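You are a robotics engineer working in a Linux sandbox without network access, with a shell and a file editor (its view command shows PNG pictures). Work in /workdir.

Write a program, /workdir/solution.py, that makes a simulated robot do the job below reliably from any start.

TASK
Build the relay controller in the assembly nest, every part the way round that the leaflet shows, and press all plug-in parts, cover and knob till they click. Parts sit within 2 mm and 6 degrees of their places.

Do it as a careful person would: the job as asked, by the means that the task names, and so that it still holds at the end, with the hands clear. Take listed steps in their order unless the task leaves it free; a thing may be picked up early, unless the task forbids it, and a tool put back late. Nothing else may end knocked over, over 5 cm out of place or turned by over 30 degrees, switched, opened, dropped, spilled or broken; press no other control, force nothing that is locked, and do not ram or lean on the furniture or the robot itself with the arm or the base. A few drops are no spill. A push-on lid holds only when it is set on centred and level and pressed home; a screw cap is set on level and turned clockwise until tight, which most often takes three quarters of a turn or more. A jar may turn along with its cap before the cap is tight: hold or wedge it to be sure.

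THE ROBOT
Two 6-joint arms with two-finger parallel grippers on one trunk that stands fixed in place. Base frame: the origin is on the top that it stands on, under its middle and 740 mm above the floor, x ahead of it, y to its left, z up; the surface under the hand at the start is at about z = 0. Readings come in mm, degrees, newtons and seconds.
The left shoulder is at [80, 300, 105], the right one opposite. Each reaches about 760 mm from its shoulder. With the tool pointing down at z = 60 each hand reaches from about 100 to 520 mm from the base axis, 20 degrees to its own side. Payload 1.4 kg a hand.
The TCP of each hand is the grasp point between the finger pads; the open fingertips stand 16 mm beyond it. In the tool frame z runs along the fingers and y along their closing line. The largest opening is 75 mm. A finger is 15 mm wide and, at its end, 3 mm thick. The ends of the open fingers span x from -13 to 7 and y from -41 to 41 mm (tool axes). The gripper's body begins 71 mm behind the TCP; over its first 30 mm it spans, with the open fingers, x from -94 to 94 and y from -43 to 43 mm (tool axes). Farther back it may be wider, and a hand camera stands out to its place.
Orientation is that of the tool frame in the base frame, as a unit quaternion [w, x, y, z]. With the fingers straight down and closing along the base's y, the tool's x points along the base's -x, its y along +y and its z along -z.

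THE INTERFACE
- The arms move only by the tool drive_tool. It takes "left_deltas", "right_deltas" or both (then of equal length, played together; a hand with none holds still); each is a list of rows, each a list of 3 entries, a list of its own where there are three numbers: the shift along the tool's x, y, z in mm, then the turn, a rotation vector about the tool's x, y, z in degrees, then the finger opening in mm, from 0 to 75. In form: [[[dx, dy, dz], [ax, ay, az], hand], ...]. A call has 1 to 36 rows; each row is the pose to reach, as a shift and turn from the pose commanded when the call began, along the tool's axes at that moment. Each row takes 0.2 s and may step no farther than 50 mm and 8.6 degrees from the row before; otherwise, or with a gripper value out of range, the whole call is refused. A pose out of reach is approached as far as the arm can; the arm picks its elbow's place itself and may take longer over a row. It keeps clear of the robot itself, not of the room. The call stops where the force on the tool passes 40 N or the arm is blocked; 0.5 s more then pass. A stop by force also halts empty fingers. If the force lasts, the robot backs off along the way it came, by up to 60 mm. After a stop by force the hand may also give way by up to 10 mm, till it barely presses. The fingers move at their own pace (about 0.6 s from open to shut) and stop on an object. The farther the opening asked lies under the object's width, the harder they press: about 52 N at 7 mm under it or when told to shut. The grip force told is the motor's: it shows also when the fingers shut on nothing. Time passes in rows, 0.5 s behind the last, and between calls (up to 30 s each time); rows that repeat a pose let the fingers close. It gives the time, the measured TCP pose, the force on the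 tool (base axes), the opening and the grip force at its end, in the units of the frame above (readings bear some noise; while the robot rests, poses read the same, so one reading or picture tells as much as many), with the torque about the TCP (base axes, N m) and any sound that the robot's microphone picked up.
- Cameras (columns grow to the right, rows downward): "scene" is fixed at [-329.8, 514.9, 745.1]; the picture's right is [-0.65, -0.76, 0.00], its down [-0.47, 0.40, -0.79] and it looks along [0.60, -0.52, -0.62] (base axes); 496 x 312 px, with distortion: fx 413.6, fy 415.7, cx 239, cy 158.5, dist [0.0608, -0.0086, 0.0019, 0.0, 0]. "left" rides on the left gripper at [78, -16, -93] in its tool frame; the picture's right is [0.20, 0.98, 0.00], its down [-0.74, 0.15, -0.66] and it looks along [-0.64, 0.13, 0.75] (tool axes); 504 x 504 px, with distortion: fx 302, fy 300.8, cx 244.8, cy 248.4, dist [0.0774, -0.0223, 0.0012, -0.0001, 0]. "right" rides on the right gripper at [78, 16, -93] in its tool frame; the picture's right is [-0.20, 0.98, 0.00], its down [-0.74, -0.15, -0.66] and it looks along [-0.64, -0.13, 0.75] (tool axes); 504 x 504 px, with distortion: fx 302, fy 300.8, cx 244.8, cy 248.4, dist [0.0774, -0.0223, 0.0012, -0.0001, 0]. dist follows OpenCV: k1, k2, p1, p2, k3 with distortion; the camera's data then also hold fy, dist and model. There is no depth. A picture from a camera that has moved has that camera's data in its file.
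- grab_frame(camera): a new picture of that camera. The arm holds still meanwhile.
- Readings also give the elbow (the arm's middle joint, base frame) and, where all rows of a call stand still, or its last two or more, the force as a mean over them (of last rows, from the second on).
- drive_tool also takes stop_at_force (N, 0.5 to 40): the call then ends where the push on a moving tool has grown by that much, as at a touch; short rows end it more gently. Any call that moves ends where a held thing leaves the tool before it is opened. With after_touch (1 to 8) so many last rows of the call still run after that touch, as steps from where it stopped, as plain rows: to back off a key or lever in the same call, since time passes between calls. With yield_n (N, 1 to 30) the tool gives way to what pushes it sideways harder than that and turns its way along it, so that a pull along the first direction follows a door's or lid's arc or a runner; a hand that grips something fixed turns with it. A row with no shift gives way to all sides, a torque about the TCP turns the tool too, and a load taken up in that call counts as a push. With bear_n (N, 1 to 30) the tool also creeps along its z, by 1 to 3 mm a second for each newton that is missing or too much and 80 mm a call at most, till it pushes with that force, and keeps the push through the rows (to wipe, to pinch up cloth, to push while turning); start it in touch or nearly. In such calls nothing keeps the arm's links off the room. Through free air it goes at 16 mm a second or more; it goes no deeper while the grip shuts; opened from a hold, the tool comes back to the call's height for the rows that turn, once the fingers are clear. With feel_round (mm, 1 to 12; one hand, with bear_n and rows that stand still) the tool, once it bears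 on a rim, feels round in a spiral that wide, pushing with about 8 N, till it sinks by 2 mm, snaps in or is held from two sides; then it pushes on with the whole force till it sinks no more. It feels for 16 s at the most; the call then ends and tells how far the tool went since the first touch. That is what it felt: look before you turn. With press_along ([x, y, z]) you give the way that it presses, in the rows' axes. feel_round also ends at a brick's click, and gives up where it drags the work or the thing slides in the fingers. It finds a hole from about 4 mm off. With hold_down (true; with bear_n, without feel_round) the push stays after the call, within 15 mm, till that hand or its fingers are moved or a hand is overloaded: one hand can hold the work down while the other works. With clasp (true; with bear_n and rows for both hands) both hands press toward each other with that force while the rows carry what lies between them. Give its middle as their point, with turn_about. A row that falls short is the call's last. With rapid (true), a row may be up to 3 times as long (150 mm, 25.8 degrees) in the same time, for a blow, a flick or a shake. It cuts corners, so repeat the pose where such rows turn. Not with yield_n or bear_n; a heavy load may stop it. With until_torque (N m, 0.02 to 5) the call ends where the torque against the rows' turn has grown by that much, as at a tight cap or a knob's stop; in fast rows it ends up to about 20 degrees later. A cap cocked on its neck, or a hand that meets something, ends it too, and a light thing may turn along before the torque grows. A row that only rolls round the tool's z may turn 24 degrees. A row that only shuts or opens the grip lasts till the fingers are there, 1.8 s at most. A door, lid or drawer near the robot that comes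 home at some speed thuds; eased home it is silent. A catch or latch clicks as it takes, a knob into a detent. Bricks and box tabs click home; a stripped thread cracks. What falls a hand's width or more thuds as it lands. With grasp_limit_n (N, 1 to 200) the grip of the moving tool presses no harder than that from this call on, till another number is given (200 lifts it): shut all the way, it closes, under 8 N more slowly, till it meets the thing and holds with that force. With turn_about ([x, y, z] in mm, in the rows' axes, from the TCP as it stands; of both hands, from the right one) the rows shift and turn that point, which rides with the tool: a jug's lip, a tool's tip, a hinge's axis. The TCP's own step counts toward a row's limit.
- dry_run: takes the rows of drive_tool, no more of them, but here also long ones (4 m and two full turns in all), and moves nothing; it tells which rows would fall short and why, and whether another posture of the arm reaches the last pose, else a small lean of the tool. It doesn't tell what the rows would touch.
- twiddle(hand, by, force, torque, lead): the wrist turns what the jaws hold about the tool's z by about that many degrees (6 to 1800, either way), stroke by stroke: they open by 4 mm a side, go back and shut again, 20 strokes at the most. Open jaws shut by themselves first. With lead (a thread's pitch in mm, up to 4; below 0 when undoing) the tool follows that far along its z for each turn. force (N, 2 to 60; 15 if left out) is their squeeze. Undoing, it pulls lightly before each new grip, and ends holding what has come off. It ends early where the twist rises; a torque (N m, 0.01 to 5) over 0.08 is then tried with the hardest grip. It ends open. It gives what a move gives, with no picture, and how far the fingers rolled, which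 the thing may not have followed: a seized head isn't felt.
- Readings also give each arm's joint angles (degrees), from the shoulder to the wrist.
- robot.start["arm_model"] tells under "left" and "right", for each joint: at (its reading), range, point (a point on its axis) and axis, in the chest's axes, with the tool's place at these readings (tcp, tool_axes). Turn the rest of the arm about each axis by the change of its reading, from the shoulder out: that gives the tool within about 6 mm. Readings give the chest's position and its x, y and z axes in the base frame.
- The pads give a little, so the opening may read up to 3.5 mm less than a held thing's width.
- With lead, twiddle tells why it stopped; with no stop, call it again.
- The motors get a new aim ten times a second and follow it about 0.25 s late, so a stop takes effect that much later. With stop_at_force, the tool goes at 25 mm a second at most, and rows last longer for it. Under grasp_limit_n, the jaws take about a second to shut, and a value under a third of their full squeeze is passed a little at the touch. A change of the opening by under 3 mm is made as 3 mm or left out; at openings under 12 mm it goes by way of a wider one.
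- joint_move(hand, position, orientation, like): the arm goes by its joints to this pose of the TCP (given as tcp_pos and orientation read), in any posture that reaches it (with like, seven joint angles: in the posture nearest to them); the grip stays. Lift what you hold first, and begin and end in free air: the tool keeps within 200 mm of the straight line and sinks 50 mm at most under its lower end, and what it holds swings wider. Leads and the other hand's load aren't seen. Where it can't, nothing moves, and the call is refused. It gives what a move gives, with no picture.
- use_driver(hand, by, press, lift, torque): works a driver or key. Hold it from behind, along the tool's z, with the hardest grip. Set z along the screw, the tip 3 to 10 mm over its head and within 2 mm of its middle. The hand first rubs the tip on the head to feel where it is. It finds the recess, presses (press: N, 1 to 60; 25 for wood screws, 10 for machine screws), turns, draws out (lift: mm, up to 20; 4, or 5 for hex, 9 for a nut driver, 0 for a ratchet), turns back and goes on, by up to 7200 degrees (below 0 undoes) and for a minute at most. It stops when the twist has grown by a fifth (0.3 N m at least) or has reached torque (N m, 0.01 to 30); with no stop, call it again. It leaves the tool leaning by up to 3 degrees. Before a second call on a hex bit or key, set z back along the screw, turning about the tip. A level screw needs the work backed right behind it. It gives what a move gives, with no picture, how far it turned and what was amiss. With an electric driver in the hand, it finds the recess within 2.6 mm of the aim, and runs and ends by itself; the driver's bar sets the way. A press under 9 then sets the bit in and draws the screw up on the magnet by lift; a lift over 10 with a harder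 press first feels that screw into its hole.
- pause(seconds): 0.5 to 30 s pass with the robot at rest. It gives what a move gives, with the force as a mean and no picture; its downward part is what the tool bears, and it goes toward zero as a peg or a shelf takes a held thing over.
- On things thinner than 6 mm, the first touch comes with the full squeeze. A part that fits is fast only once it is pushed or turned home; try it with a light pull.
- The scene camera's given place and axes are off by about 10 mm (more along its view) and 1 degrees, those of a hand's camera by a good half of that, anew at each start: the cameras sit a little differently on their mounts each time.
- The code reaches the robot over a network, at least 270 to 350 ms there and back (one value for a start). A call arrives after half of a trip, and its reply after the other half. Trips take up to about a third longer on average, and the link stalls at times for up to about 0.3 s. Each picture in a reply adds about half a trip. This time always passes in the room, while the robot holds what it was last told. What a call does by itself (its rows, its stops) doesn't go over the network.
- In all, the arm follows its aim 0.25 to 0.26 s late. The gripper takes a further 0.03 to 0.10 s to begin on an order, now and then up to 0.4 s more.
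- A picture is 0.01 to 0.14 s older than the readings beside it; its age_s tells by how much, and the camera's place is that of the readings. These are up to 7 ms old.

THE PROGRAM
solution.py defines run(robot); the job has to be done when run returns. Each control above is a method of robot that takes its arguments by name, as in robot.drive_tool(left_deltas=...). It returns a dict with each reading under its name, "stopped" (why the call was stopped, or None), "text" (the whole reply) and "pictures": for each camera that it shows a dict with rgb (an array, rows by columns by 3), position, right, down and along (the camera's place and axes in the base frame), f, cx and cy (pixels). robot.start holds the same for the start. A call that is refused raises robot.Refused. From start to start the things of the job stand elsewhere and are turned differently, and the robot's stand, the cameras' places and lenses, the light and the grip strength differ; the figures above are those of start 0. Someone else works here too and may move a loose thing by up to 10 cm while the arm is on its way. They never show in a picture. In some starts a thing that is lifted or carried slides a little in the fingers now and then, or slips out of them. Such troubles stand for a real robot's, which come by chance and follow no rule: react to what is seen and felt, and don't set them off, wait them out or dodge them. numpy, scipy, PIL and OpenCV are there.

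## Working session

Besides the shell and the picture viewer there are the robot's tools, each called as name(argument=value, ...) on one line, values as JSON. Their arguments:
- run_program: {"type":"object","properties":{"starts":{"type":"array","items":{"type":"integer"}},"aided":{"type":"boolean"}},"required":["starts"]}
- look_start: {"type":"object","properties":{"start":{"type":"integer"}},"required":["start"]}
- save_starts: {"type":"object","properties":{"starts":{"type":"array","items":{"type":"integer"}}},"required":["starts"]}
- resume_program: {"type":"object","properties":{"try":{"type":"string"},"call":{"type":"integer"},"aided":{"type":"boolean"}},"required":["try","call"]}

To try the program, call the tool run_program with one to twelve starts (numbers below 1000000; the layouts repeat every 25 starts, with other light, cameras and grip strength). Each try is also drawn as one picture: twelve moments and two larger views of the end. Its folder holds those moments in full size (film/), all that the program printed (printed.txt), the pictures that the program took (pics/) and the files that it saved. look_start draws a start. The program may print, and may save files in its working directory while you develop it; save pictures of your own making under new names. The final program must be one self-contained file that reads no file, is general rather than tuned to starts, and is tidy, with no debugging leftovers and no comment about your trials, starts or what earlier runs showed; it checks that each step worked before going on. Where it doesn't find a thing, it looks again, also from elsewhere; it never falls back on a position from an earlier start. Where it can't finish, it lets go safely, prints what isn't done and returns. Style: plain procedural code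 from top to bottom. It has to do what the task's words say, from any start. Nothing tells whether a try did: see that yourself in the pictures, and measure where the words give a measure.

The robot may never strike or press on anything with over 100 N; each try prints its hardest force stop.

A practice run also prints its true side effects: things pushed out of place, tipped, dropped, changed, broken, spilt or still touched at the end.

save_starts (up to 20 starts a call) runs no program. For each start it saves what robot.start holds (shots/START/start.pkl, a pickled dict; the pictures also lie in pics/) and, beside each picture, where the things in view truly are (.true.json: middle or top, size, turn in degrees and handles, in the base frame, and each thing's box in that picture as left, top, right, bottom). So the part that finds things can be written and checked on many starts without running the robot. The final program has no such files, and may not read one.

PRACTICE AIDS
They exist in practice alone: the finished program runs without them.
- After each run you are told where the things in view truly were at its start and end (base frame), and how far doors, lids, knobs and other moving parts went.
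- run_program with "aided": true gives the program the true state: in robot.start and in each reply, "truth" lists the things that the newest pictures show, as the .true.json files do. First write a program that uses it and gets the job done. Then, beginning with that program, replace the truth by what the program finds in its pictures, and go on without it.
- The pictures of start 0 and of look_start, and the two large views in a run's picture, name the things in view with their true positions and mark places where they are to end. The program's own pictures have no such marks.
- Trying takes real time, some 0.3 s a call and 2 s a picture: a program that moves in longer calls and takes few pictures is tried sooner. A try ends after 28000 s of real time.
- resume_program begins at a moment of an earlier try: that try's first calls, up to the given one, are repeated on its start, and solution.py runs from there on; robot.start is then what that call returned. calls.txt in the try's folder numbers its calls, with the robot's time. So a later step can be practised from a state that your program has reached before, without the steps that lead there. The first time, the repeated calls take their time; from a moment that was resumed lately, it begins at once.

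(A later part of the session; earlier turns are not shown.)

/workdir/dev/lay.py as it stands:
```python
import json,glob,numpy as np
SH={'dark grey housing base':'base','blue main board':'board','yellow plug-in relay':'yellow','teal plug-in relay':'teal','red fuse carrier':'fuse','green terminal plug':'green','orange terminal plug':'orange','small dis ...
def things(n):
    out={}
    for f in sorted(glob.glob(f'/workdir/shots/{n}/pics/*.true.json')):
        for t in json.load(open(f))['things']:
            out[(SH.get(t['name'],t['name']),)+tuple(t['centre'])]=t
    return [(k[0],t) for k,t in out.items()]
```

```bash
cd /workdir; cat src/70_finding.py; cat dev/dbg.py; cat exp/full.py; cat build.sh
```

```text
# ---------------------------------------------------------------- finding things
# A thing is a dict: its name, kind and pose, the pose in which it would rest at the origin, whether it lies
# flat on the mat, its grip (its pose in the tool frame) while it is held, and whether it is built in.

PARTS = ["base", "board", "yellow relay", "teal relay", "second yellow relay", "fuse", "display", "cover", "knob",
         "orange plug", "green plug"]
LARGE = ("nest", "tray", "board", "cover", "base")
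SURVEY = np.radians([[0, -22, 110, 80, 90, 0], [-15, -25, 120, 75, 120, -110], [-35, -35, 110, 80, 75, 60],
                     [-10, -20, 95, 80, 80, 75], [-10, -10, 80, 80, 55, 110], [-5, -30, 115, 80, 45, 90]])


def kind_of(name):
    return name.replace("second ", "")


def middle_of(thing):
    return moved(thing["pose"], SHAPES[thing["kind"]]["middle"])


def record(name, T, sightings=(), flat=False):
    """Notes a thing at a new place, with what some views told of it."""
    kind = kind_of(name)
    rest = max(RESTS[kind], key=lambda rest: rest[2, :3] @ T[2, :3])
    thing = NOW["things"][name] = dict(name=name, kind=kind, pose=T, rest=rest, flat=flat, built=False)
    NOW["sightings"] += [dict(s, thing=thing) for s in sightings if s["found"] > 0.55 * s["sought"] and s["found"] > 15]
    return thing


def views_of(names, pictures):
    """Views in which all but the named thing or things make up the scene."""
    scene = [(SHAPES[t["kind"]], t["pose"]) for t in NOW["things"].values() if t["name"] not in np.atleast_1d(names)]
    views = []
    for picture in pictures:
        hands = [(finger_shape(gap), tool_pose(hand, q)) for hand, (q, gap) in picture["hands"].items()]
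        hands += [(PALM, tool_pose(OTHER[picture["hand"]]))] * bool(NOW["held"])
        views.append((picture, camera_pose(picture), scene + hands))
    return views


def showing(pictures, point, margin=10):
    """Those pictures in which a point may show."""
    kept = []
    for picture in pictures:
        seen = moved(inverse(camera_pose(picture)), point)
        column, row = project(picture, seen).astype(int)
        if seen[2] > 30 and margin <= min(column, row) and max(column, row) < 504 - margin and not picture["robot"][row, column]:
            kept.append(picture)
    return kept


def hide_others(name, pictures):
    """Hides the known things, so that they aren't taken for the named one."""
    known = [(MARK if t["kind"] == "nest" and name not in LARGE else SHAPES[t["kind"]]["bulk"], t["pose"])
             for t in NOW["things"].values() if t["name"] != name and t["kind"] != "tray"]
    low = [(SHAPES[kind]["bulk"], NOW["things"][kind]["pose"]) for kind in ("nest", "tray") if kind in NOW["things"] and kind != name]
    for picture in pictures:
        picture["hidden"] = picture["robot"] | outline_mask(picture, known, 1)
        picture["ground"] = np.maximum(picture["odds"][..., 0], outline_mask(picture, low, 1) * np.uint8(200))


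def variants(kind, T):
    """The poses in which a shape would have about the same outline as at T."""
    centre = pose(None, SHAPES[kind]["middle"])
    turns = {"tray": [np.eye(4)], "knob": FACES, "display": [yawed(angle) for angle in (0, 90, 180, 270)]}.get(kind, [np.eye(4), yawed(180)])
    if kind in TOPPLERS:
        turns = [hinge(0, np.radians(angle)) @ turn for angle in range(0, 360, 180 if kind == "fuse" else 90)
                 for turn in turns[:1 if kind == "fuse" else 2]]
    return [T @ centre @ turn @ inverse(centre) for turn in turns]


def gain(views, shape, T):
    """Square mm of the pictures that a shape at T explains better than what lies behind it, and all that it covers."""
    total, area, step = 0.0, 1e-6, shape["radius"] / 22
    grid = np.mgrid[-25:26, -25:26].reshape(2, -1).T
    grid = grid[np.linalg.norm(grid, axis=1) < 25] * step
    for picture, camera, others in views:
        back = inverse(camera)
        centre = moved(back @ T, shape["middle"])
        points = centre + grid @ Rotation.align_vectors([centre], [(0, 0, 1)])[0].as_matrix().T[:2]
        pixels = project(picture, points)
        column, row = pixels.round().astype(int).clip(0, 503).T
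        shown = (pixels > 0).all(1) & (pixels < 503).all(1) & (points[:, 2] > 20) & ~picture["robot"][row, column]
        if shown.any():
            sights, odds = points[shown] / points[shown, 2:], picture["odds"][row[shown], column[shown]] / 255
            depth, paint, _, _ = cast([(shape, back @ T)], sights)
            behind, backdrop, _, _ = cast(overlapping(picture, [(s, back @ P) for s, P in others], pixels[shown]), sights)
            front = np.flatnonzero(depth < behind)
            total += (odds[front, paint[front]] - odds[front, backdrop[front]]).sum() * step ** 2
            area += len(front) * step ** 2
    return total, area


def edge_merit(sightings):
    """How well a fitted pose explains the edges of some views, on the scale of gain()."""
    return sum((s["found"] - 0.5 * s["sought"]) * s["seen"][2, 3] / 60 for s in sightings)


def identify(name, pictures, seeds, spread=(4, 4, 3, 10, 10, 10)):
    """Fits every variant of some rough poses: (score, pose, quality, sightings) for each, the best first."""
    kind, views = kind_of(name), views_of(name, pictures)
    shape, results = SHAPES[kind], []
    for k, seed in enumerate(seeds):
        if any(mm < 4 and degrees < 15 for T in seeds[:k] for mm, degrees in (apart(T, V) for V in variants(kind, seed))):
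            continue
        for start in variants(kind, seed):
            T, quality, sightings = fit(views, shape, start, spread, (5, 3, 1.8, 1.2, 0.8))
            results.append((gain(views, shape, T)[0] + edge_merit(sightings), T, quality, sightings))
    return sorted(results, key=lambda result: -result[0])


def search(name, pictures, near=None):
    """The most likely pose of a thing in some pictures, or None."""
    hide_others(name, pictures)
    kind, rated = kind_of(name), [(0.5, None)]
    shape = SHAPES[kind]
    likely = hunt(pictures, kind, near, (4, 4) if kind in LARGE else (8, 16), 3000 if near is None else 1500, 24)[:10]
    if kind == "knob" and (near or NOW["doubt"]):
        likely += hunt(pictures, kind, near, (8, 16), 1500, 24, "dark")[:5]
    for T, score in likely:
        middle = moved(T, shape["middle"])
        in_reach = name not in PARTS or distance_from_shoulder(middle) < 820 and middle[0] > -50
        if score > 0.15 and in_reach and all(np.linalg.norm(middle[:2] - miss[:2]) > 30 for missed, miss in NOW["misses"] if missed == name):
            better, area = gain(views_of(name, showing(pictures, middle)), shape, T)
            rated += [(score + better / area + 0.1, T)] * int(better > 0.05 * area)
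    return max(rated, key=lambda r: r[0])[1]


def find_large(name, pictures):
    """Finds a large thing in single pictures, while the arms' errors are still unknown."""
    hide_others(name, pictures)
    found = []
    for picture in pictures:
        seeds = [T for T, score in hunt([picture], name, slack=(15, 3), tries=1500, keep=15)[:2] if score > 0.25]
        for seed in seeds:
            best = identify(name, [picture], [seed], (10, 10, 15, 3, 3, 4))[0]
            if best[2] > 0.75:
                found.append(best)
                break
    alike = [[r for r in found if apart(r[1], T)[0] < 70 and apart(r[1], T)[1] < 15] for _, T, _, _ in found]
    best = max(alike, key=lambda group: sum(r[3][0]["found"] for r in group), default=None)
    if best:
        record(name, best[0][1], [r[3][0] for r in best], flat=True)


def find_leaflet(pictures):
    """The leaflet stands somewhere behind the nest, and faces it."""
    hide_others("leaflet", pictures)
    T = NOW["things"]["nest"]["pose"] @ shift(y=300)
    for reach in (140, 25):
        steps = np.linspace(-reach, reach, 15)
        poses = np.array([T @ shift(x, y) @ yawed(turn) for x in steps for y in steps for turn in steps[1::3] / 20])
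        scores = likeness(pictures, SHAPES["leaflet"], poses)
        T = poses[scores.argmax()]
    fitted, quality, _ = fit(views_of("leaflet", pictures), SHAPES["leaflet"], T, (10, 10, 1, 0.3, 0.3, 2), (9, 6, 4, 2.5, 1.4, 0.8), play=(2, 0, 0.5))
    record("leaflet", fitted if quality > 0.6 else T)


def survey():
    """Looks all round from safe postures, learns the arms' errors and notes everything that shows; tells if the nest does."""
    for hand in SIDE:
        calibrate_seat(develop(NOW["robot"].start["pictures"][hand], hand))
        restate(hand)
    for turn in (0, 8, -8):
        pictures = []
        for k, q in enumerate(SURVEY + np.radians([turn, 0, 0, 0, turn, 0])):
            send({hand: in_between(hand, [NOW["command"][hand], q]) for hand in SIDE}, 0 if k else 35)
            pictures += [snap(hand) for hand in SIDE]
        for picture in pictures[:2]:
            calibrate_seat(picture)
        study(pictures)
        if "nest" in NOW["things"]:
            find_leaflet(pictures)
            gather(["bin"] + PARTS, pictures)
            mark("survey")
            return True
    return False


def study(pictures):
    """Finds the large things, and from them the arms' errors."""
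    for picture in pictures:
        cover_robot(picture)
    for name in LARGE:
        find_large(name, pictures)
    calibrate(8)
    for picture in pictures:
        cover_robot(picture)
    for name in [name for name in LARGE if name in NOW["things"]]:
        old = NOW["things"][name]
        _, T, _, _ = identify(name, pictures, [old["pose"]])[0]
        NOW["sightings"] = [s for s in NOW["sightings"] if s["thing"] is not old]
        record(name, T, [s for view in views_of(name, pictures) for s in fit([view], SHAPES[name], T, (3, 3, 3, 1, 1, 1))[2]
                         if s["found"] > 0.7 * s["sought"]], flat=True)
    calibrate(5)


def gather(names, pictures):
    """Notes those of the named things that are still missing where they most likely show."""
    for name in sorted(names, key=lambda name: name in ("display", "knob")):
        T = None if name in NOW["things"] else search(name, pictures)
        if T is not None:
            record(name, T)


def refresh(picture, skip=None):
    """Learns from the nest in a new picture, and follows the loose things that have been moved."""
    nest = NOW["things"]["nest"]
    for sighting in fit(views_of("nest", [picture]), SHAPES["nest"], nest["pose"], (4, 4, 4, 1, 1, 1))[2]:
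        if sighting["found"] > max(60, 0.7 * sighting["sought"]):
            NOW["sightings"].append(dict(sighting, thing=nest))
    for name, thing in list(NOW["things"].items()):
        loose = name in PARTS and name != skip and not thing["built"] and "grip" not in thing
        if loose and showing([picture], middle_of(thing), 30):
            shape = SHAPES[thing["kind"]]
            better, area = gain(views_of(name, [picture]), shape, thing["pose"])
            T = search(name, [picture], (middle_of(thing), 120)) if better < 0.1 * area and area > 100 else None
            if T is not None and np.linalg.norm(moved(T, shape["middle"]) - middle_of(thing)) > 8:
                record(name, T)


def same_pose(kind, A, B):
    if kind == "knob":
        return np.linalg.norm(A[:3, 3] - B[:3, 3]) < 5
    return any(mm < 6 and degrees < 25 for mm, degrees in [apart(A, B), apart(A, B @ yawed(180))][:2 if kind == "fuse" else 1])


def levelled(thing, eye):
    """The pose at rest on the mat that looks most like a thing's pose from some place."""
    rest, middle, seen = thing["rest"], SHAPES[thing["kind"]]["middle"], middle_of(thing)
    place = eye + (seen - eye) * (moved(rest, middle)[2] - eye[2]) / (seen[2] - eye[2])
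    turn = thing["pose"] @ inverse(rest)
    return hinge(2, np.arctan2(turn[1, 0] - turn[0, 1], turn[0, 0] + turn[1, 1]), place) @ pose(rest[:3, :3]) @ shift(*-middle)


def note_resting(name, pictures, T, quality, sightings):
    """Notes a thing that was fitted to some pictures; as lying flat if it touches nothing else and looks as good that way."""
    shape, thing = SHAPES[kind_of(name)], record(name, T)
    start = levelled(thing, camera_pose(pictures[-1])[:3, 3])
    flat = fit(views_of(name, pictures), shape, start, (4, 4, 3, 0.5, 0.5, 4), (5, 3, 1.8, 1.2, 0.8))
    free = leeway([(shape["bulk"], P) for P in (T, start, flat[0])], surroundings([thing], -50)) > 2
    say("   flat", free, "%.2f" % flat[1], flat[0][:3, 3].round(1), flat[0][2, :3].round(2))
    if free and flat[1] > quality - 0.1:
        record(name, flat[0], flat[2], abs(moved(flat[0], shape["middle"])[2] - moved(start, shape["middle"])[2]) < 5)
    else:
        record(name, T, sightings)
    calibrate()


def examine(name):
    """Looks at a thing closely, from several sides, till its pose is beyond doubt; tells whether it was found."""
    kind, pictures, sides, blanks = kind_of(name), [], [], 0
    shape = SHAPES[kind]
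    for _ in range(6):
        thing = NOW["things"][name]
        middle, top = middle_of(thing), thing["pose"][:3, 2] * (kind in TOPPLERS)

        def dislike(toward):
            likest = max([toward @ side for side in sides], default=0)
            return 400 * abs(toward[2] - (0.75 if sides else 0.9)) + 900 * max(0, likest - 0.65) - 200 * (toward @ top) * bool(sides)

        picture = look_at(middle, max(2.2 * shape["radius"], 150 if pictures else 190 + 50 * blanks), dislike)
        if picture is None:
            return False
        sides.append(unit(camera_pose(picture)[:3, 3] - middle))
        refresh(picture, name)
        for group in [pictures + [picture], [picture]][:1 + bool(pictures)]:
            seed = search(name, group, (middle, 125))
            seeds = [thing["pose"]] + [seed] * (seed is not None)
            results = identify(name, group, seeds + [seeds[-1] @ shift(x) for x in (-36, -24, -12, 12, 24, 36) if name in LARGE])
            if any(s["view"] == len(group) - 1 and s["found"] > 0.42 * s["sought"] for s in results[0][3]):
                break
        else:
            say("  ", name, "blank %.2f" % results[0][2])
            blanks += 1
            if blanks > 1 + len(pictures):
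                return False
            continue
        pictures = group
        score, T, quality, sightings = results[0]
        lead = score - max([r[0] for r in results if not same_pose(kind, r[1], T)], default=-1e3)
        say("  ", name, len(pictures), picture["hand"], "q %.2f lead %.0f" % (quality, lead), T[:3, 3].round(1), T[2, :3].round(2))
        if quality > 0.5 and lead > 30 and len(pictures) > 1:
            note_resting(name, pictures, T, quality, sightings)
            return True
        record(name, T)
    return False


def look_around(name):
    """Searches the mat, spot by spot, for a thing that is missing."""
    nest = NOW["things"]["nest"]["pose"]
    spots = moved(nest, np.array([(x, y, 0.0) for y in (0, -170, 150, 290) for x in (0, 220, -220, 440, -440)]))
    for spot in spots[(spots[:, 0] > 30) & (np.linalg.norm(spots, axis=1) < 900)]:
        picture = look_at(spot + NOW["chance"].normal(0, 25, 3) * (1, 1, 0), 280)
        gather(PARTS, [picture] if picture else [])
        if name in NOW["things"]:
            return


def locate(name):
    """The named thing, with its pose just seen."""
    for _ in range(4):
        if name not in NOW["things"]:
            look_around(name)
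        if name in NOW["things"]:
            if examine(name):
                return NOW["things"][name]
            NOW["misses"].append((name, middle_of(NOW["things"].pop(name))))
    NOW["misses"].clear()
    raise Trouble(f"the {name} can't be found")
from lib import *
import lib,pickle,time,sys
from zoom import zoom,tile,load,frames
np.set_printoptions(precision=2,suppress=True,linewidth=200)
def overlay(pic,scene,cam=None,box=None,s=400,gamma=.8,ks=None,pad=10):
    cam=camera_pose(pic) if cam is None else cam; sc=[(m,inverse(cam)@T) for m,T in scene]
    SS=[edge_samples(pic,*sc[k],sc[:k]+sc[k+1:]) for k in (ks or range(len(sc)))]; SS=[S for S in SS if S is not None]
    if box is None:
        if SS: p=np.vstack([S['pixels'] for S in SS]); box=np.r_[p.min(0)-pad,p.max(0)+pad].astype(int)
        else: box=np.array([0,0,504,504])
    box=np.array(box)
    if s>50: s=s/max(box[2]-box[0],box[3]-box[1])
    im=zoom(pic['rgb'],[int(b) for b in box],s,gamma,grid=0)
    for S in SS:
        for p,h in zip((S['pixels']-box[:2]+.5)*s-.5,S['coloured']): cv2.circle(im,(int(p[0]*16),int(p[1]*16)),12,(255,0,255) if h else (0,255,255),-1,cv2.LINE_AA,4)
    return im
def label(im,t): cv2.putText(im,str(t),(3,14),0,.5,(255,0,0),1); return im
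class Start:
    def __init__(s,L): s.start=L[0][2]
def replay(run,n,tags=None):
    """{tag: (state at the mark, pictures taken since the previous mark)}"""
    L=load(run,n); begin(Start(L)); out={}; raw=[]
    for name,k,r in L[1:]:
        if name=='grab_frame': raw.append((r['pictures'][k['camera']],k['camera'],dict(NOW['joints']),dict(NOW['gap'])))
        elif name=='mark':
            if tags is None or k['tag'] in tags: out[k['tag']]=(r,raw)
            raw=[]
        elif isinstance(r,dict) and 'left_tcp_pos' in r: note(r)
    return out
def enter(state,raw=()):
    NOW.update(pickle.loads(pickle.dumps(state))); keep=dict(NOW['joints']),dict(NOW['gap']); P=[]
    for p,h,j,g in raw:
        NOW['joints'],NOW['gap']=j,g; P.append(develop(p,h))
    NOW['joints'],NOW['gap']=keep
    return P
def marks(run,n):
    """list of (tag, call, state, raw pictures since the previous mark)"""
    L=load(run,n); begin(Start(L)); out=[]; raw=[]
    for name,k,r in L[1:]:
        if name=='grab_frame': raw.append((r['pictures'][k['camera']],k['camera'],dict(NOW['joints']),dict(NOW['gap'])))
        elif name=='mark': out.append((k['tag'],k['call'],r,raw)); raw=[]
        elif isinstance(r,dict) and 'left_tcp_pos' in r: note(r)
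    return out
def at(run,n,call,M={}):
    if (run,n) not in M: M.clear(); M[run,n]=marks(run,n)
    tag,c,st,raw=next(m for m in M[run,n] if m[1]>=call); return enter(st,raw)
def scene_of(*names): return [(SHAPES[NOW['things'][k]['kind']],NOW['things'][k]['pose']) for k in names]
def calls(run,n): return [x for x in load(run,n) if x[0] not in('mark','start')]
def pic(L,i): return label(L[i-1][2]['pictures'][L[i-1][1]['camera']]['rgb'].copy(),i)
def last_pic(L,i):
    while L[i-1][0]!='grab_frame': i-=1
    return pic(L,i)
def asm(T=None):
    nest=NOW['things']['nest']['pose']; T=nest if T is None else T
    return [(SHAPES[t['kind']],T@inverse(nest)@t['pose']) for t in NOW['things'].values() if t['built'] or t['name']=='nest']
def held(): return [(SHAPES[t['kind']],t['pose']) for t in NOW['held'].values()]
class Capped(BaseException): pass
_send=send
def send(*a,**k):
    if NOW['reply']['t']>CAP: raise Capped()
    return _send(*a,**k)
CAP=2600
_run=run
def run(robot):
    try: _run(Logged(robot))
    except Capped: say('CAPPED')
    except Exception: say(_tb.format_exc())
    mark('end')
#!/bin/bash
# build.sh [experiment file]  -> lib.py (library only) and solution.py
cd /workdir
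python - "$@" <<'P'
import glob,sys
lib='\n\n'.join(open(f).read() for f in sorted(glob.glob('src/*.py')))
open("dev/lib.py","w").write(lib+"\n\nLOUD=[]\ndef say(*a): LOUD and print(*a)\ndef mark(*a): pass\n")
import re
if sys.argv[1:]==['final']: lib=''.join(l for l in lib.splitlines(True) if not re.match(r'\s*(say|mark)\(',l))
if len(sys.argv)>1: open('solution.py','w').write(lib if sys.argv[1]=='final' else lib+'\n\n'+open('dev/logger.py').read()+'\n\n'+open(sys.argv[1]).read())
P
```

```bash
cd /workdir; cat src/60_motion.py src/85_handling.py
```

```text
# ---------------------------------------------------------------- moving

class Trouble(Exception):
    """A step went wrong, and has to be tried again."""


class NoWay(Trouble):
    """An arm can't get there without touching something."""


LEVERS = np.array([450, 420, 330, 220, 150, 110])
FRICTION = np.radians([0.18, 0.22, 0.2, 0.3, 0.25, 0.25])
STIFFNESS = np.array([80, 80, 80, 30, 16, 15])
PARKINGS = np.radians([[turn, lean, 80 - lean, 80, 90, 0] for lean in (-28, -10) for turn in (-25, -55, -85)])


def stride(a, b):
    """About how many mm the arm sweeps between two sets of joint angles."""
    return np.linalg.norm((np.asarray(b) - a) * LEVERS, axis=-1)


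def route(hand, goal, margin):
    """A path of joint angles from the hand's command to a goal that keeps some margin from everything, or None."""
    start, chance = NOW["command"][hand], NOW["chance"]
    table = np.vstack([surroundings(floor=1.6 * margin), table_of(arm_bulks(OTHER[hand], NOW["joints"][OTHER[hand]]))])
    ends = [(q, arm_leeways(hand, q, table, 60) - 1.5) for q in (start, goal)]

    def spare_room(q):
        needed = np.min([np.minimum(room + margin ** 2 / 2400 * stride(q, end), margin) for end, room in ends], 0)
        return min((arm_leeways(hand, q, table, 60) - needed).min(), wrist_radius(q) - 45)

    def clear(a, b):
        done, length = 0, stride(a, b) + 1e-6
        while done < length:
            room = spare_room(a + (b - a) * done / length)
            if room < 0:
                return False
            done += 5 + 0.8 * room
        return True

    if clear(start, goal):
        return [start, goal]
    vias = [joints_for(hand, T) for q in (start, goal) for tool in [tool_pose(hand, q)]
            for T in (tool @ shift(z=-50), raised(tool, 45), raised(tool, 100))]
    vias += [(start + goal) / 2 - np.radians([0, lift, 0, 0, 0, 0]) for lift in (8, 20)]
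    trees = [[start]], [[goal]]
    for attempt in range(100):
        via = vias[attempt] if attempt < len(vias) else (chance.dirichlet([0.6, 0.6, 0.4]) @ [start, goal, PARKINGS[0]]
                                                        + chance.normal(0, chance.uniform(0.05, 0.4), 6))
        if via is None or spare(via) < 2 or spare_room(via) < 0:
            continue
        links = [next((path for path in sorted(tree, key=lambda p: stride(p[-1], via))[:3] if clear(path[-1], via)), None) for tree in trees]
        if all(links):
            path, short = links[0] + [via] + links[1][::-1], [0]
            while short[-1] < len(path) - 1:
                short.append(next(k for k in range(len(path) - 1, 0, -1) if k == short[-1] + 1 or clear(path[short[-1]], path[k])))
            return [path[k] for k in short]
        for tree, path in zip(trees, links):
            if path:
                tree.append(path + [via])
    return None


def travel(hand, goal, opening=None):
    """Goes through free air to some joint angles, after parking the other arm if it is in the way."""
    other = OTHER[hand]
    ends = [table_of(arm_bulks(hand, q)) for q in (NOW["joints"][hand], goal)]

    def room(q):
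        return min(leeway(arm_bulks(other, q), table, 80) for table in ends)

    if other not in NOW["held"] and room(NOW["joints"][other]) < 70:
        clear = [q for q in PARKINGS if arm_leeways(other, q, surroundings()).min() > 25]
        best = max(clear + [NOW["joints"][other]], key=room)
        if room(best) > room(NOW["joints"][other]) + 10:
            drive(other, best)
    if other not in NOW["held"] and route(hand, goal, 22) is None and stride(NOW["joints"][other], PARKINGS).min() > 30:
        drive(other, PARKINGS[0])
    drive(hand, goal, opening)


def drive(hand, goal, opening=None):
    """Goes to some joint angles; goes back if the robot finds the way too near to its own body."""
    path = next(filter(None, (route(hand, goal, margin) for margin in (22, 14, 8))), None)
    if path is None:
        raise NoWay(f"there is no clear way for the {hand} arm")
    NOW["trim"][hand] = np.zeros(6)
    rows = [row for leg in zip(path, path[1:]) for row in in_between(hand, leg)]
    stopped = send({hand: rows}, opening)
    if not stopped and stride(NOW["joints"][hand], goal) > 8:
        say("   short by", round(stride(NOW["joints"][hand], goal)))
        restate(hand)
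        if stride(NOW["joints"][hand], goal) < 60:
            stopped = send({hand: in_between(hand, [NOW["joints"][hand], goal])})
    if stopped:
        raise Trouble(f"the {hand} arm was stopped on its way: {stopped}")
    if stride(NOW["joints"][hand], goal) > 14:
        restate(hand)
        send({hand: [path[0], *rows[:stride(NOW["joints"][hand], rows).argmin()]][::-1]})
        restate(hand)
        raise NoWay(f"the {hand} arm doesn't get through")


def line_rows(hand, T, step):
    """Rows that take the tool straight to T, about step mm at a time, each leading by the joints' friction."""
    first = NOW["joints"][hand]
    origin = tool_pose(hand)
    change = untwist(inverse(origin) @ T)
    count = int(max(np.linalg.norm(change[:3]) / step, np.degrees(np.linalg.norm(change[3:])) / min(6, step / 2))) + 1
    rows = [joints_for(hand, origin @ twist(change * (k + 1) / count), -0.5) for k in range(count)]
    if any(q is None for q in rows):
        raise Trouble(f"the {hand} arm can't reach that far")
    return [q + NOW["trim"][hand] + FRICTION * np.tanh((q - first) / np.radians(0.15)) for q in rows]


def glide(hand, T, step=12, opening=None, **options):
    return send({hand: line_rows(hand, T, step)}, opening, **options)


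def settle(hand, T, points, slack, axis=(0, 0, 1)):
    """Goes to a tool pose nearby, again and again till some points of the tool frame stray from an axis by less than slack."""
    for _ in range(7):
        if glide(hand, T, 9):
            raise Trouble(f"the {hand} hand was stopped")
        miss = moved(T, points) - moved(tool_pose(hand), points)
        if np.linalg.norm(miss - 0.6 * np.outer(miss @ axis, axis), axis=1).max() < slack:
            break
        NOW["trim"][hand] = (0.85 * NOW["trim"][hand] + 0.35 * (joints_for(hand, T, -1) - NOW["joints"][hand])).clip(-0.015, 0.015)
    say("   settled", _, miss.mean(0))


def bend(hand, q, point):
    """The change of the joints' command with which a point of the tool frame presses straight down with 1 N."""
    frames = true_chain(hand, q)
    torques = np.cross(joint_axes(hand, frames), moved(frames[-1], point) - frames[:6, :3, 3]) @ (0, 0, -0.001)
    return torques * (1 / STIFFNESS + SAG)


def push(hand, point, forces):
    """Presses straight down at a point of the tool frame and lets off again, with one force after the other till it clicks."""
    start, per_newton = NOW["command"][hand], bend(hand, NOW["joints"][hand], point)
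    for force in forces:
        shares = [*np.linspace(0, 1, force // 4 + 2)[1:], 1, 1, 1, 1, 1, 0.7, 0.4, 0.15]
        if send({hand: [start + share * force * per_newton for share in shares]}):
            return
        say("   push", force)
        if NOW["clicks"]:
            break
    restate(hand)


def set_jaws(hand, opening, **options):
    send({hand: [NOW["command"][hand]]}, opening, **options)
    for _ in range(3):
        before = NOW["gap"][hand]
        if abs(before - opening) < 2.5:
            break
        send({hand: [NOW["command"][hand]]})
        if abs(NOW["gap"][hand] - before) < 0.5:
            break


DOWN = pitched(180)
STANCES = [pose(Rotation.from_rotvec(np.radians(tilt) * np.array([np.cos(way), np.sin(way), 0])).as_matrix()) @ yawed(yaw) @ DOWN
           for tilt, ways in ((0, 1), (18, 6), (36, 8), (54, 8), (72, 8)) for way in np.arange(ways) * 2 * np.pi / ways
           for yaw in range(0, 360, 24)]


AIMS = unit(np.array([(0, -0.4, 1), (-0.42, -0.35, 1), (0.42, -0.35, 1), (-0.5, 0.05, 1), (0.5, 0.05, 1)]))


def viewpoints(hands, target, distance, dislike, avoid=()):
    """Some hands with joint angles, the best first, for a clear view of a point in the free part of the picture.

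    dislike gives a cost, in mm of travel, for the direction from the point to the camera.
    avoid are more (bulk, pose) to keep clear of and to look past.
    """
    options, found = [], []
    for hand, aim, stance in itertools.product(hands, AIMS, STANCES):
        camera = stance @ camera_seat(hand)
        toward = -camera[:3, :3] @ aim
        if toward[2] > 0.35:
            cost = dislike(toward) + 200 * abs(aim[0])
            options += [(cost + 600 * abs(far - 1), hand, stance, target + toward * distance * far - camera[:3, 3])
                        for far in (0.85, 1, 1.2, 1.5, 1.9)]
    tall = [(SHAPES[t["kind"]]["bulk"], t["pose"]) for t in NOW["things"].values() if SHAPES[t["kind"]]["corners"][-1, 2] > 36]
    table = np.vstack([surroundings(), table_of([(FIXTURES, np.eye(4)), *avoid])])
    blockers = table_of([(bulk, T) for bulk, T in [(FIXTURES, np.eye(4)), *avoid, *tall]
                         if bulk["padding"] or np.linalg.norm((T @ bulk["middle"])[:3] - target) > 90])
    for cost, hand, stance, place in sorted(options, key=lambda option: option[0]):
        T = pose(stance[:3, :3], place)
        q = joints_for(hand, T, 4) if place[2] > 35 else None
        if q is not None:
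            eye = (T @ camera_seat(hand))[:, 3]
            sight = np.linspace(np.append(target + 50 * unit(eye[:3] - target), 1), eye, 30)
            if (blockers @ sight.T).max(1).min() > 5 and arm_leeways(hand, q, np.vstack([table, PILLARS[OTHER[hand]]["planes"]])).min() > 22:
                found.append((cost + 0.45 * stride(q, NOW["joints"][hand]), hand, q))
        if len(found) == 40 or found and cost > min(option[0] for option in found):
            break
    return [option[1:] for option in sorted(found, key=lambda option: option[0])]


def go_to_one(postures, opening=None):
    """Goes to the first of some (hand, joint angles) that there is a way to; gives that hand, or None."""
    for hand, q in postures[:1] + postures[1::4][:3]:
        try:
            travel(hand, q, opening)
            return hand
        except NoWay:
            continue
    return None


def look_at(target, distance, dislike=lambda toward: 300 * abs(toward[2] - 0.9)):
    """A picture of a place from a free hand, or None if there is nowhere to look from."""
    hand = go_to_one(viewpoints([hand for hand in SIDE if hand not in NOW["held"]], np.array(target, float), distance, dislike))
    return hand and snap(hand)
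# ---------------------------------------------------------------- handling

FINGERTIPS = np.array([(0, 0, 16.0)])


def follow_hands():
    for hand, thing in NOW["held"].items():
        thing["pose"] = tool_pose(hand) @ thing["grip"]


def sight(thing, picture, spread=(2.5, 2.5, 1.5, 1, 1, 2)):
    """A thing's pose as one picture shows it; the known pose if something stands in the way of the view."""
    follow_hands()
    T, quality, sightings = fit(views_of(thing["name"], [picture]), SHAPES[thing["kind"]], thing["pose"], spread, (7, 4, 2.5, 1.4, 0.8))
    say("   sight q %.2f" % quality, [s["sought"] for s in sightings])
    if sum(s["sought"] for s in sightings) < 15:
        return thing["pose"]
    if quality < 0.35:
        raise Trouble(f"the {thing['name']} isn't where it was")
    return T


def sight_held(hand, pictures=()):
    """Learns how a thing sits between the fingers, even if it has slid: from some pictures, or from a new one of that hand.

    Tells whether the thing was seen there.
    """
    pictures = pictures or [snap(hand)]
    thing, pads = held_by(hand), tool_pose(hand) @ shift(z=10)
    follow_hands()
    shape, views, fits, stereo = SHAPES[thing["kind"]], views_of(thing["name"], pictures), [], len(pictures) > 1
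    firm = (2, 2, 2, 1, 1.5, 1) if stereo else (2, 0.6, 2, 0.7, 0.5, 0.7)
    line = unit(middle_of(thing) - views[0][1][:3, 3])
    starts = [thing["pose"], thing["pose"], tool_pose(hand) @ thing["first grip"]]
    starts += [shift(*depth * line) @ thing["pose"] for depth in (-4, 4, -8, 8) if stereo]
    starts += [pads @ twist(NOW["chance"].normal(size=6) * (4, 0, 4, 0, 0.15, 0)) @ inverse(pads) @ starts[k % 3] for k in range(9)]
    for attempt, start in enumerate(starts):
        T, quality, sightings = fit(views, shape, start, (3, firm[1], 3, 2, 5, 2) if attempt else firm,
                                    (7, 4, 2.5, 1.4, 0.8), pads, (0.25, 2.5, 0.3))
        doubt = bool(attempt) + (apart(T, thing["pose"])[1] / (10 if stereo else 4)) ** 2
        colours = gain(views, shape, T)[0] if thing["kind"] in TOPPLERS else 0
        fits.append((colours + edge_merit(sightings) - min(shape["radius"], 30) * doubt, T, quality, sightings))
        if attempt and least_share(fits[0][3]) > 0.66:
            break
    _, T, quality, sightings = max(fits, key=lambda result: result[0])
    say("   held q %.2f" % quality, [round(float(s["found"] / s["sought"]), 2) for s in sightings], np.round(untwist(inverse(pads) @ T @ inverse(thing["pose"]) @ pads) * [1, 1, 1, 57, 57, 57], 1), len(fits))
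    if quality > 0.3:
        thing.update(pose=T, grip=inverse(tool_pose(hand)) @ T)
    return quality > 0.3


def check_held(hand, pictures=()):
    if not sight_held(hand, pictures):
        raise Trouble(f"the {NOW['held'][hand]['name']} doesn't sit between the fingers as it should")


def sunk(thing, T):
    """Where a thing would first touch something if it sank straight down from T."""
    table = surroundings([thing])
    while leeway([(SHAPES[thing["kind"]]["bulk"], T)], table) > 0.5:
        T = raised(T, -1)
    return T


def held_by(hand):
    """The thing that a hand holds. If it has slipped out, it is thought to lie below the hand."""
    thing = NOW["held"][hand]
    if NOW["gap"][hand] < 0.5 * thing["width"]:
        T = tool_pose(hand) @ thing["grip"]
        del NOW["held"][hand]
        record(thing["name"], sunk(thing, T if T[2, 2] > 0.9 else shift(*T[:3, 3]) @ RESTS[thing["kind"]][0]))
        raise Trouble(f"the {thing['name']} slipped out of the fingers")
    return thing


def reach(hand, T, opening=None):
    """Goes through free air to a tool pose."""
    q = joints_for(hand, T, 0)
    if q is None:
        raise Trouble(f"the {hand} arm can't reach that far")
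    if stride(q, NOW["joints"][hand]) > 40:
        travel(hand, q, opening)
    else:
        glide(hand, T, opening=opening)


def close_on(thing, way):
    """Brings the open fingers round a thing, by sight, and closes them; gives its pose in the tool frame."""
    hand, T = way["hand"], thing["pose"]
    for _ in range(3):
        reach(hand, T @ way["tool"] @ shift(z=-HOVER), way["opening"])
        T = sight(thing, snap(hand), (4, 4, 4, 0.7, 0.7, 0.7) if "grip" in thing else (2.5, 2.5, 1, 0.7, 0.7, 1.5))
        off = untwist(inverse(tool_pose(hand) @ shift(z=HOVER)) @ T @ way["tool"])
        say("   hover", np.round(off * [1, 1, 1, 57, 57, 57], 1))
        if np.linalg.norm(off[:2]) < 7:
            break
    tool = T @ way["tool"]
    settle(hand, tool @ shift(z=-19), FINGERTIPS, 1.8, tool[:3, 2])
    for short in (0, 3.5):
        glide(hand, tool @ shift(z=-short), 7)
        if 2 < apart(tool @ shift(z=-short), tool_pose(hand))[0] < 6:
            glide(hand, tool @ shift(z=-short))
        off = untwist(inverse(tool) @ tool_pose(hand))
        if off[2] < -6 or abs(off[0]) > 4.5:
            break
        set_jaws(hand, 0, grasp_limit_n=45)
        say("   closed", np.round(off * [1, 1, 1, 57, 57, 57], 1), NOW["gap"][hand], way["width"])
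        if -4 < NOW["gap"][hand] - way["width"] < 1:
            return shift(-off[0], 0, -off[2]) @ inverse(way["tool"])
        if "grip" not in thing:
            break
        set_jaws(hand, way["opening"])
    draw_back(hand, way["opening"], HOVER)
    raise Trouble(f"the fingers missed the {thing['name']}")


def draw_back(hand, opening, distance):
    set_jaws(hand, opening)
    glide(hand, tool_pose(hand) @ shift(z=-distance))


def take(thing, way):
    """Picks a thing up."""
    hand = way["hand"]
    grip = close_on(thing, way)
    NOW["held"][hand] = record(thing["name"], thing["pose"])
    NOW["held"][hand].update({"grip": grip, "first grip": grip, "width": way["width"]})
    glide(hand, raised(tool_pose(hand), 25))
    check_held(hand)


def pass_on(giver, place, taking):
    """Passes the held thing to the other hand."""
    thing = held_by(giver)
    reach(giver, place @ inverse(thing["grip"]))
    check_held(giver)
    grip = close_on(thing, taking)
    opening = thing["width"] + 12
    thing.update({"grip": grip, "first grip": grip, "width": taking["width"]})
    NOW["held"] = {taking["hand"]: thing}
    draw_back(giver, opening, HOVER)
    check_held(taking["hand"])


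def let_go(hand, T):
    """Opens the fingers and draws them back; the thing is thought to stay at T."""
    thing = NOW["held"].pop(hand)
    placed = record(thing["name"], T)
    draw_back(hand, thing["width"] + 7, 20)
    return placed


def lay_down(hand, T):
    reach(hand, raised(T, 25) @ inverse(held_by(hand)["grip"]))
    sight_held(hand)
    glide(hand, raised(T, -1) @ inverse(held_by(hand)["grip"]), 6)
    let_go(hand, T)


def drag(thing, hand, T, step):
    """Presses on a thing with the shut fingertips and pulls it along."""
    reach(hand, raised(T, 20), 0)
    seen = sight(thing, snap(hand))
    T = shift(*(seen - thing["pose"])[:3] @ np.append(SHAPES[thing["kind"]]["middle"], 1)) @ T
    settle(hand, raised(T, 9), FINGERTIPS, 2)
    glide(hand, T, 4)
    rows = line_rows(hand, shift(*step) @ tool_pose(hand), 5)
    rows = [(rows[0], force) for force in (2, 4, 6, 8)] + [(q, 8) for q in rows] + [(rows[-1], force) for force in (8, 5, 2, 0)]
    send({hand: [q + force * bend(hand, q, FINGERTIPS[0]) for q, force in rows]})
    record(thing["name"], shift(*0.7 * step) @ thing["pose"])
    glide(hand, tool_pose(hand) @ shift(z=-20) @ shift(*inverse(T)[:3, 2] * 15))
```

```bash
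cd /workdir; cat exp/drag.py; cat dev/t_plan.py; cat dev/logger.py; cat dev/brief.sh; ls runs | tail -22; tail -30 runs/026_start509/dbg.txt
```

```text
def run(robot):
    robot=Logged(robot); begin(robot); survey()
    for name in ['teal relay','display','knob','cover']:
        if name not in NOW['things'] and name!='knob' or name in NOW['things'] and distance_from_shoulder(middle_of(NOW['things'][name]))<600: continue
        last=None
        for k in range(9):
            try:
                th=locate(name); m=middle_of(th)
                if last is not None: say('MOVED',name,(m-last[0]).round(),'of',last[1].round(),'lean %d'%last[2],'up',th['pose'][2,:3].round(1))
                ways=ways_to_take(th,th['pose'])[:12]
                if ways and (plan_carry(th,ways,seat_of(name),20) or plan_move(th,ways,seat_of(name),20)): say('DONE',name,k); break
                pull=plan_drag(th)
                if not pull: say('STUCK',name); NOW['doubt']+=12; last=None; continue
                last=(m,pull[2],lean_of(pull[1])); mark('drag %s %d'%(name,k)); drag(th,*pull)
            except Trouble as t:
                say('TROUBLE',t); NOW['doubt']+=12
                if 'found' in str(t): break
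        NOW['doubt']=0
    mark('end')
from dbg import *
import lay; lay.SH['rework bin']='bin'
from lay import things
import pickle
KIND={'yellow':'yellow relay','teal':'teal relay','green':'green plug','orange':'orange plug'}
def setup(n,seed=0):
    class R: start=pickle.load(open(f'/workdir/shots/{n}/start.pkl','rb'))
    begin(R); ch=np.random.default_rng(seed)
    for h in SIDE: NOW['joints'][h]=NOW['command'][h]=PARKINGS[0]; NOW['gap'][h]=0
    for k,t in things(n):
        kind=KIND.get(k,k); name=kind if kind not in NOW['things'] else 'second '+kind
        x,y,z=t['centre']; yaw=t['yaw']
        if kind in TOPPLERS:
            rest=RESTS[kind][ch.integers(2)]; T=shift(x,y,max(t['foot_top_z'][0],z-7.5))@yawed(yaw)@shift(*-moved(rest,SHAPES[kind]['corners'].mean(0))[:2])@rest
        else: T=shift(x,y,t['foot_top_z'][0])@yawed(yaw)@shift(4.35*(kind=='base'))
        record(name,T)
    tray=NOW['things']['tray']['pose']
    if 'leaflet' in NOW['things']:
        l=NOW['things']['leaflet']['pose']
        if l[:3,0]@tray[:3,0]<0: tray=tray@yawed(180)
    elif tray[0,1]<0: tray=tray@yawed(180)
    record('nest',tray@shift(-270))
    if 'leaflet' not in NOW['things']: record('leaflet',tray@shift(-250,300))
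def aside(name,log):
    th=NOW['things'][name]; ways=ways_to_take(th,th['pose'])[:12]
    mv=ways and plan_move(th,ways,seat_of(name),SEATS[name][1][0])
    if mv: log.append('move' +('z' if mv[0]['cost']>=80 else '')); record(name,mv[1]); return True
    d=plan_drag(th)
    if d: log.append('drag%d'%lean_of(d[1])); record(name,shift(*.8*d[2])@th['pose']); return True
    log.append('STUCK')
def post(name,way):
    hand=way['hand']; th=NOW['things'][name]; th.update(grip=inverse(way['tool']),width=way['width']); NOW['held'][hand]=th
    NOW['joints'][hand]=joints_for(hand,raised(seat_of(name),SEATS[name][1][0])@way['tool']); NOW['gap'][hand]=way['width']; follow_hands(); got=[]
    def trav(h,q,o=None):
        if not any(route(h,q,m) is not None for m in (22,14,8)): raise NoWay()
        got.append((h,q))
    lib.travel=trav
    try:
        post_watch(hand,name); h,q=got[0]; eye=(inverse(seat_of(name))@tool_pose(h,q)@camera_seat(h))[:3,3]; own=(way['tool']@camera_seat(hand))[:3,3]
        r=(np.linalg.norm(eye),np.degrees(np.arccos(unit(eye)@unit(own))),np.degrees(np.arcsin(unit(eye)[2])),abs(unit(eye)[0]),1)
    except IndexError: r=(0,0,0,0,0)
    NOW['held'].clear(); NOW['joints'][hand]=PARKINGS[0]; NOW['gap'][hand]=0; return r
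if __name__=='__main__':
  for n in map(int,sys.argv[1:]):
    setup(n); nest=NOW['things']['nest']['pose']; out=[]; zone=table_of([(KEEP_FREE,nest)]); t00=time.time(); V=[]; C=[]
    for name in PARTS[1:]:
        log=[]
        while name in NOW['things'] and len(log)<4 and leeway([(SHAPES[kind_of(name)]['bulk'],NOW['things'][name]['pose'])],zone)<0 and aside(name,log): pass
        if log and log!=['move']: out.append('clear %s:%s'%(name,','.join(log)))
    for name in PARTS:
        t0=time.time(); log=[]
        if name not in NOW['things']: out.append(name+'?'); record(name,shift(0,0,0)@free_places(dict(kind=kind_of(name)),RESTS[kind_of(name)][0])[0])
        p=middle_of(NOW['things'][name])
        for _ in range(10):
            th=NOW['things'][name]; plan=plan_carry(th,ways_to_take(th,th['pose']),seat_of(name),SEATS[name][1][0])
            if plan or not aside(name,log): break
        if log or time.time()-t0>8: out.append('%s(%d,%d):%s %.0fs'%(name,*p[:2],','.join(log),time.time()-t0))
        if plan: w=plan[2] or plan[0]; V.append(post(name,w)); C.append(round(seating_strain(th,w,seat_of(name),SEATS[name][1][0])))
        record(name,seat_of(name))['built']=True
    V=np.array(V); print(n,'%.0fs'%(time.time()-t00),'; '.join(out),'| view far %d angle %d elev %d x %.1f routes %d'%(V[:,0].max(),V[:,1].min(),V[:,2].max(),V[:,3].max(),V[:,4].min()),C,flush=True)
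# ---- development logging
import pickle as _pk, time as _tm, traceback as _tb
np.set_printoptions(precision=2,suppress=True,linewidth=200)
class Logged:
    def __init__(s,r): s.r=r; s.start=r.start; s.Refused=r.Refused; s.n=0; s.f=open('log.pkl','wb'); _pk.dump(('start',{},r.start),s.f); s.t0=_tm.time()
    def mark(s,tag):
        _pk.dump(('mark',dict(tag=tag,call=s.n),{k:v for k,v in NOW.items() if k!='robot'}),s.f); s.f.flush()
        say('##',tag,'real',round(_tm.time()-s.t0),'cpu',round(_tm.process_time()))
    def __getattr__(s,name):
        def f(**k):
            try: r=getattr(s.r,name)(**k)
            except s.Refused as e:
                _pk.dump((name,k,str(e)),s.f); s.f.flush(); say('REFUSED',name,e); raise
            s.n+=1; _pk.dump((name,k,r),s.f); s.f.flush(); return r
        return f
def restore(robot,run,start,tag):
    f=open(f'/workdir/runs/{run:03d}_start{start}/log.pkl','rb')
    while True:
        n,k,r=_pk.load(f)
        if n=='mark' and k['tag']==tag: break
    NOW.clear(); NOW.update(r,robot=robot); robot.n=k['call']
_dbg=open('dbg.txt','w')
def say(*a): print('%4d %5.0f'%(NOW['robot'].n,NOW['reply']['t']),*a,file=_dbg,flush=True)
def mark(tag): NOW['robot'].mark(tag)
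#!/bin/bash
# brief.sh run [start] : key lines of the logs
for d in /workdir/runs/$(printf %03d $1)_start${2:-*}; do echo "== $d"; python3 - $d <<'P'
import sys,re
out=[];pecks=0;pushes=0
for l in open(sys.argv[1]+'/dbg.txt'):
    l=re.sub(r' +',' ',l.strip()); w=l.split(' ',2)
    if len(w)<3 or not w[0].isdigit(): out.append('\n'+l[:150]); continue
    t=w[2]
    if t.startswith('## lined'): pecks+=1
    elif t.startswith('push 22') or t.startswith('push 8'): pushes+=1
    elif t.startswith('## built'): out.append('=> %s @%s/%ss pecks %d pushes %d\n'%(t[9:].split(' real')[0],w[0],w[1],pecks,pushes)); pecks=pushes=0
    elif t.startswith('move'): out.append('[%s %s]'%(w[0],'drag' if '(' in t and t.split('(')[0].rstrip().endswith(('[]','None')) else 'move '+' '.join(t.split('(')[0].split()[1:])))
    elif re.match('TROUBLE|stopped|LEFT|CAPPED|REFUSED|Traceback',t): out.append('{%s %s}'%(w[0],t.split(';')[0].replace('TROUBLE ','')[:90]))
    elif t.startswith('heard'): out.append(t[6:])
    elif 'blank' in t: out.append('blank')
print(' '+' '.join(out),'(pecks %d)'%pecks if pecks else '')
P
done
024_start417
024_start418
024_start423
024_start424
025_start501
025_start503
025_start506
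025_start509
025_start511
025_start514
025_start516
025_start517
025_start519
025_start520
025_start521
025_start523
026_start408
026_start409
026_start417
026_start503
026_start509
026_start521
 112   269    flat True 0.85 [ 730.3 -133.3   -0.3] [-0. -0.  1.]
 112   269 STUCK knob
 114   280    knob 1 right q 0.85 lead 1411 [ 728.7 -133.2   -0.4] [-0.01 -0.    1.  ]
 116   284    knob 2 right q 0.85 lead 1768 [ 729.8 -133.1   -0.4] [ 0. -0.  1.]
 116   284    flat True 0.85 [ 730.  -133.1   -0.5] [ 0. -0.  1.]
 116   284 STUCK knob
 118   294    knob 1 right q 0.86 lead 1420 [ 729.3 -133.2   -0.7] [-0.   -0.01  1.  ]
 119   298    short by 10
 122   300    knob 2 right q 0.85 lead 1765 [ 730.7 -133.2   -0.8] [ 0.   -0.01  1.  ]
 122   300    flat True 0.85 [ 730.4 -133.3   -0.5] [ 0. -0.  1.]
 122   300    hook 0 14
 122   300 ## drag knob 2 real 360 cpu 72
 124   309    sight q 0.00 []
 125   310    settled 0 [ 0.35 -0.48 -3.34]
 130   320    knob blank 0.23
 132   329    knob blank 0.27
 144   356    knob blank 0.36
 145   362    short by 111
 147   364 TROUBLE the left arm was stopped on its way: None
 148   366    short by 260
 150   368 TROUBLE the left arm was stopped on its way: None
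 151   370    short by 260
 153   372 TROUBLE the left arm was stopped on its way: None
 154   374    short by 260
 156   376 TROUBLE the left arm was stopped on its way: None
 157   377    short by 260
 159   379 TROUBLE the left arm was stopped on its way: None
 160   381    short by 260
 162   383 TROUBLE the left arm was stopped on its way: None
 162   383 ## end real 432 cpu 81
```

```bash
cd /workdir; ./build.sh; cd dev; export OMP_NUM_THREADS=1 OPENBLAS_NUM_THREADS=1; (timeout 560 python t_plan.py 0 1 2 3 4 5 6 7 8 9 10 11 > /tmp/p1.txt 2>&1 &) ; timeout 560 python t_plan.py 12 13 14 15 16 17 18 19 20 21 22 23 24 > /tmp/p2.txt 2>&1; sleep 15; cut -c1-260 /tmp/p1.txt /tmp/p2.txt
```

```text
0 22s display(401,-479):move 1s; orange plug(461,-321):move 1s; green plug(175,-241):movez 1s | view far 285 angle 49 elev 55 x 0.9 routes 1 [33, 23, 0, 20, 20, 59, 16, 27, 13, 11, 15]
1 15s green plug? | view far 285 angle 61 elev 37 x 0.9 routes 1 [48, 8, 11, 15, 15, 46, 10, 24, 6, 15, 5]
2 22s teal relay(413,36):move 1s; display(344,-206):move 1s; cover(775,286):drag56,move 1s | view far 360 angle 34 elev 45 x 0.9 routes 1 [32, 8, 0, 11, 11, 51, 4, 18, 22, 5, 16]
3 22s clear fuse:movez; board(620,334):move 0s; teal relay(113,197):movez 1s; second yellow relay(419,33):move 1s; cover(772,282):drag68,drag50,drag42,drag29 1s | view far 360 angle 34 elev 45 x 0.9 routes 1 [35, 8, 0, 24, 24, 59, 4, 27, 41, 5, 16]
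4 20s board(650,398):move 0s; teal relay(155,108):move 2s; fuse?; green plug(258,72):movez 1s | view far 360 angle 30 elev 67 x 0.9 routes 1 [32, 8, 0, 11, 24, 51, 4, 45, 6, 5, 16]
5 18s clear fuse:movez; second yellow relay(535,-120):move 1s; green plug(397,278):move 1s | view far 285 angle 57 elev 63 x 0.8 routes 1 [32, 8, 0, 21, 15, 73, 12, 27, 16, 5, 11]
6 24s base(171,75):move 2s; board(399,302):move 1s; orange plug(284,-529):move 1s; green plug(117,-143):move 1s | view far 285 angle 65 elev 55 x 0.9 routes 1 [33, 23, 5, 20, 53, 49, 4, 27, 23, 11, 24]
7 21s teal relay(186,-175):move 1s; second yellow relay(497,150):movez 2s; fuse(426,91):move 1s; cover(768,303):move 1s; green plug(310,274):movez 1s | view far 361 angle 29 elev 45 x 0.9 routes 1 [32, 52, 0, 24, 11, 45, 4, 18, 32, 11, 16]
8 23s clear yellow relay:movez; fuse(50,-89):movez 1s; cover(799,255):drag75,drag62,move 2s | view far 361 angle 29 elev 45 x 0.9 routes 1 [35, 52, 34, 11, 11, 45, 4, 18, 6, 11, 16]
9 28s base(230,137):move 2s; teal relay(759,-310):drag56,drag50,drag29,movez 2s; second yellow relay(470,-472):move 1s; fuse(450,-346):movez 1s; display(781,-450):STUCK 3s; knob(744,-120):drag68,drag62,drag50,move 4s; orange plug(534,-196):movez 1s; green plug
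10 21s clear yellow relay:movez; clear teal relay:movez; second yellow relay(420,15):move 1s; fuse?; cover(622,215):drag29 0s; green plug(482,124):move 1s | view far 360 angle 34 elev 45 x 0.9 routes 1 [32, 8, 0, 24, 24, 51, 4, 21, 54, 5, 16]
11 21s second yellow relay?; orange plug(98,-115):movez 1s | view far 285 angle 65 elev 45 x 0.8 routes 1 [32, 23, 5, 20, 21, 49, 4, 27, 6, 11, 15]
12 14s second yellow relay?; cover(540,592):move 1s; orange plug(430,257):movez 1s; green plug(115,185):movez 1s | view far 285 angle 49 elev 45 x 0.9 routes 1 [12, 8, 0, 53, 11, 57, 4, 47, 13, 5, 5]
13 20s teal relay(194,-305):movez 1s; knob(535,-336):move 1s; orange plug(440,-231):movez 1s | view far 285 angle 65 elev 40 x 0.9 routes 1 [32, 23, 5, 24, 20, 47, 4, 27, 32, 11, 15]
14 20s board(614,331):move 0s; teal relay(143,169):move 1s; second yellow relay(291,209):movez 1s; fuse(225,245):move 1s; cover(709,204):move 1s; green plug(353,284):move 1s | view far 360 angle 34 elev 45 x 0.9 routes 1 [35, 8, 0, 24, 24, 45, 28, 18, 13, 5, 1
15 27s base(264,378):move 1s; display(278,-406):move 1s; green plug(145,-239):drag29 1s | view far 285 angle 62 elev 55 x 0.8 routes 1 [32, 8, 11, 53, 35, 46, 4, 27, 13, 15, 15]
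16 22s teal relay(9,97):move 3s; second yellow relay(411,-6):move 1s; fuse(283,249):move 1s; cover(665,295):move 1s | view far 360 angle 31 elev 45 x 0.9 routes 1 [35, 52, 0, 11, 11, 45, 10, 20, 28, 5, 16]
17 29s board(637,308):move 0s; teal relay(478,122):move 2s; second yellow relay(184,119):move 3s; cover(805,235):drag68,drag68,drag56,drag42,drag29,move 2s; green plug(430,63):move 1s | view far 360 angle 34 elev 45 x 0.9 routes 1 [32, 8, 0, 11, 11, 51, 10, 20
18 20s clear yellow relay:movez; board(618,335):move 0s; cover(783,263):drag62,move 1s; green plug(529,171):move 1s | view far 360 angle 37 elev 39 x 0.9 routes 1 [32, 8, 30, 74, 15, 46, 4, 22, 29, 15, 16]
19 21s yellow relay(419,231):move 1s; second yellow relay(389,101):move 1s; display(491,-232):move 1s | view far 285 angle 61 elev 38 x 0.9 routes 1 [48, 8, 5, 21, 53, 40, 10, 15, 6, 15, 5]
20 28s base(178,236):move 1s; yellow relay(570,-296):movez 1s; teal relay?; fuse(92,-148):movez 1s; display(152,17):move 1s; orange plug(150,-243):drag14,movez 2s | view far 285 angle 66 elev 55 x 0.8 routes 1 [32, 8, 11, 15, 15, 46, 4, 21, 13, 15, 15]
21 22s board(576,290):move 0s; teal relay?; second yellow relay(70,-155):move 1s; fuse(99,-118):movez 1s; cover(797,282):drag68,drag68,drag56,drag42,drag29,drag14 2s | view far 360 angle 34 elev 45 x 0.9 routes 1 [32, 8, 0, 11, 11, 51, 4, 18, 6, 5, 16]
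22 22s cover(495,267):move 1s; orange plug(388,-496):move 1s | view far 285 angle 49 elev 55 x 0.9 routes 1 [32, 23, 11, 53, 20, 47, 4, 55, 13, 13, 15]
23 73s clear green plug:drag0,drag0,drag0,move; base(177,164):move 2s; orange plug(256,-277):drag0 10s | view far 360 angle 76 elev 43 x 0.8 routes 1 [32, 11, 5, 15, 21, 46, 4, 27, 13, 26, 15]
24 19s teal relay(415,74):move 1s; second yellow relay(85,152):move 1s; cover(752,252):drag50,move 1s | view far 360 angle 34 elev 45 x 0.8 routes 1 [35, 39, 0, 24, 24, 51, 10, 20, 22, 15, 16]
```

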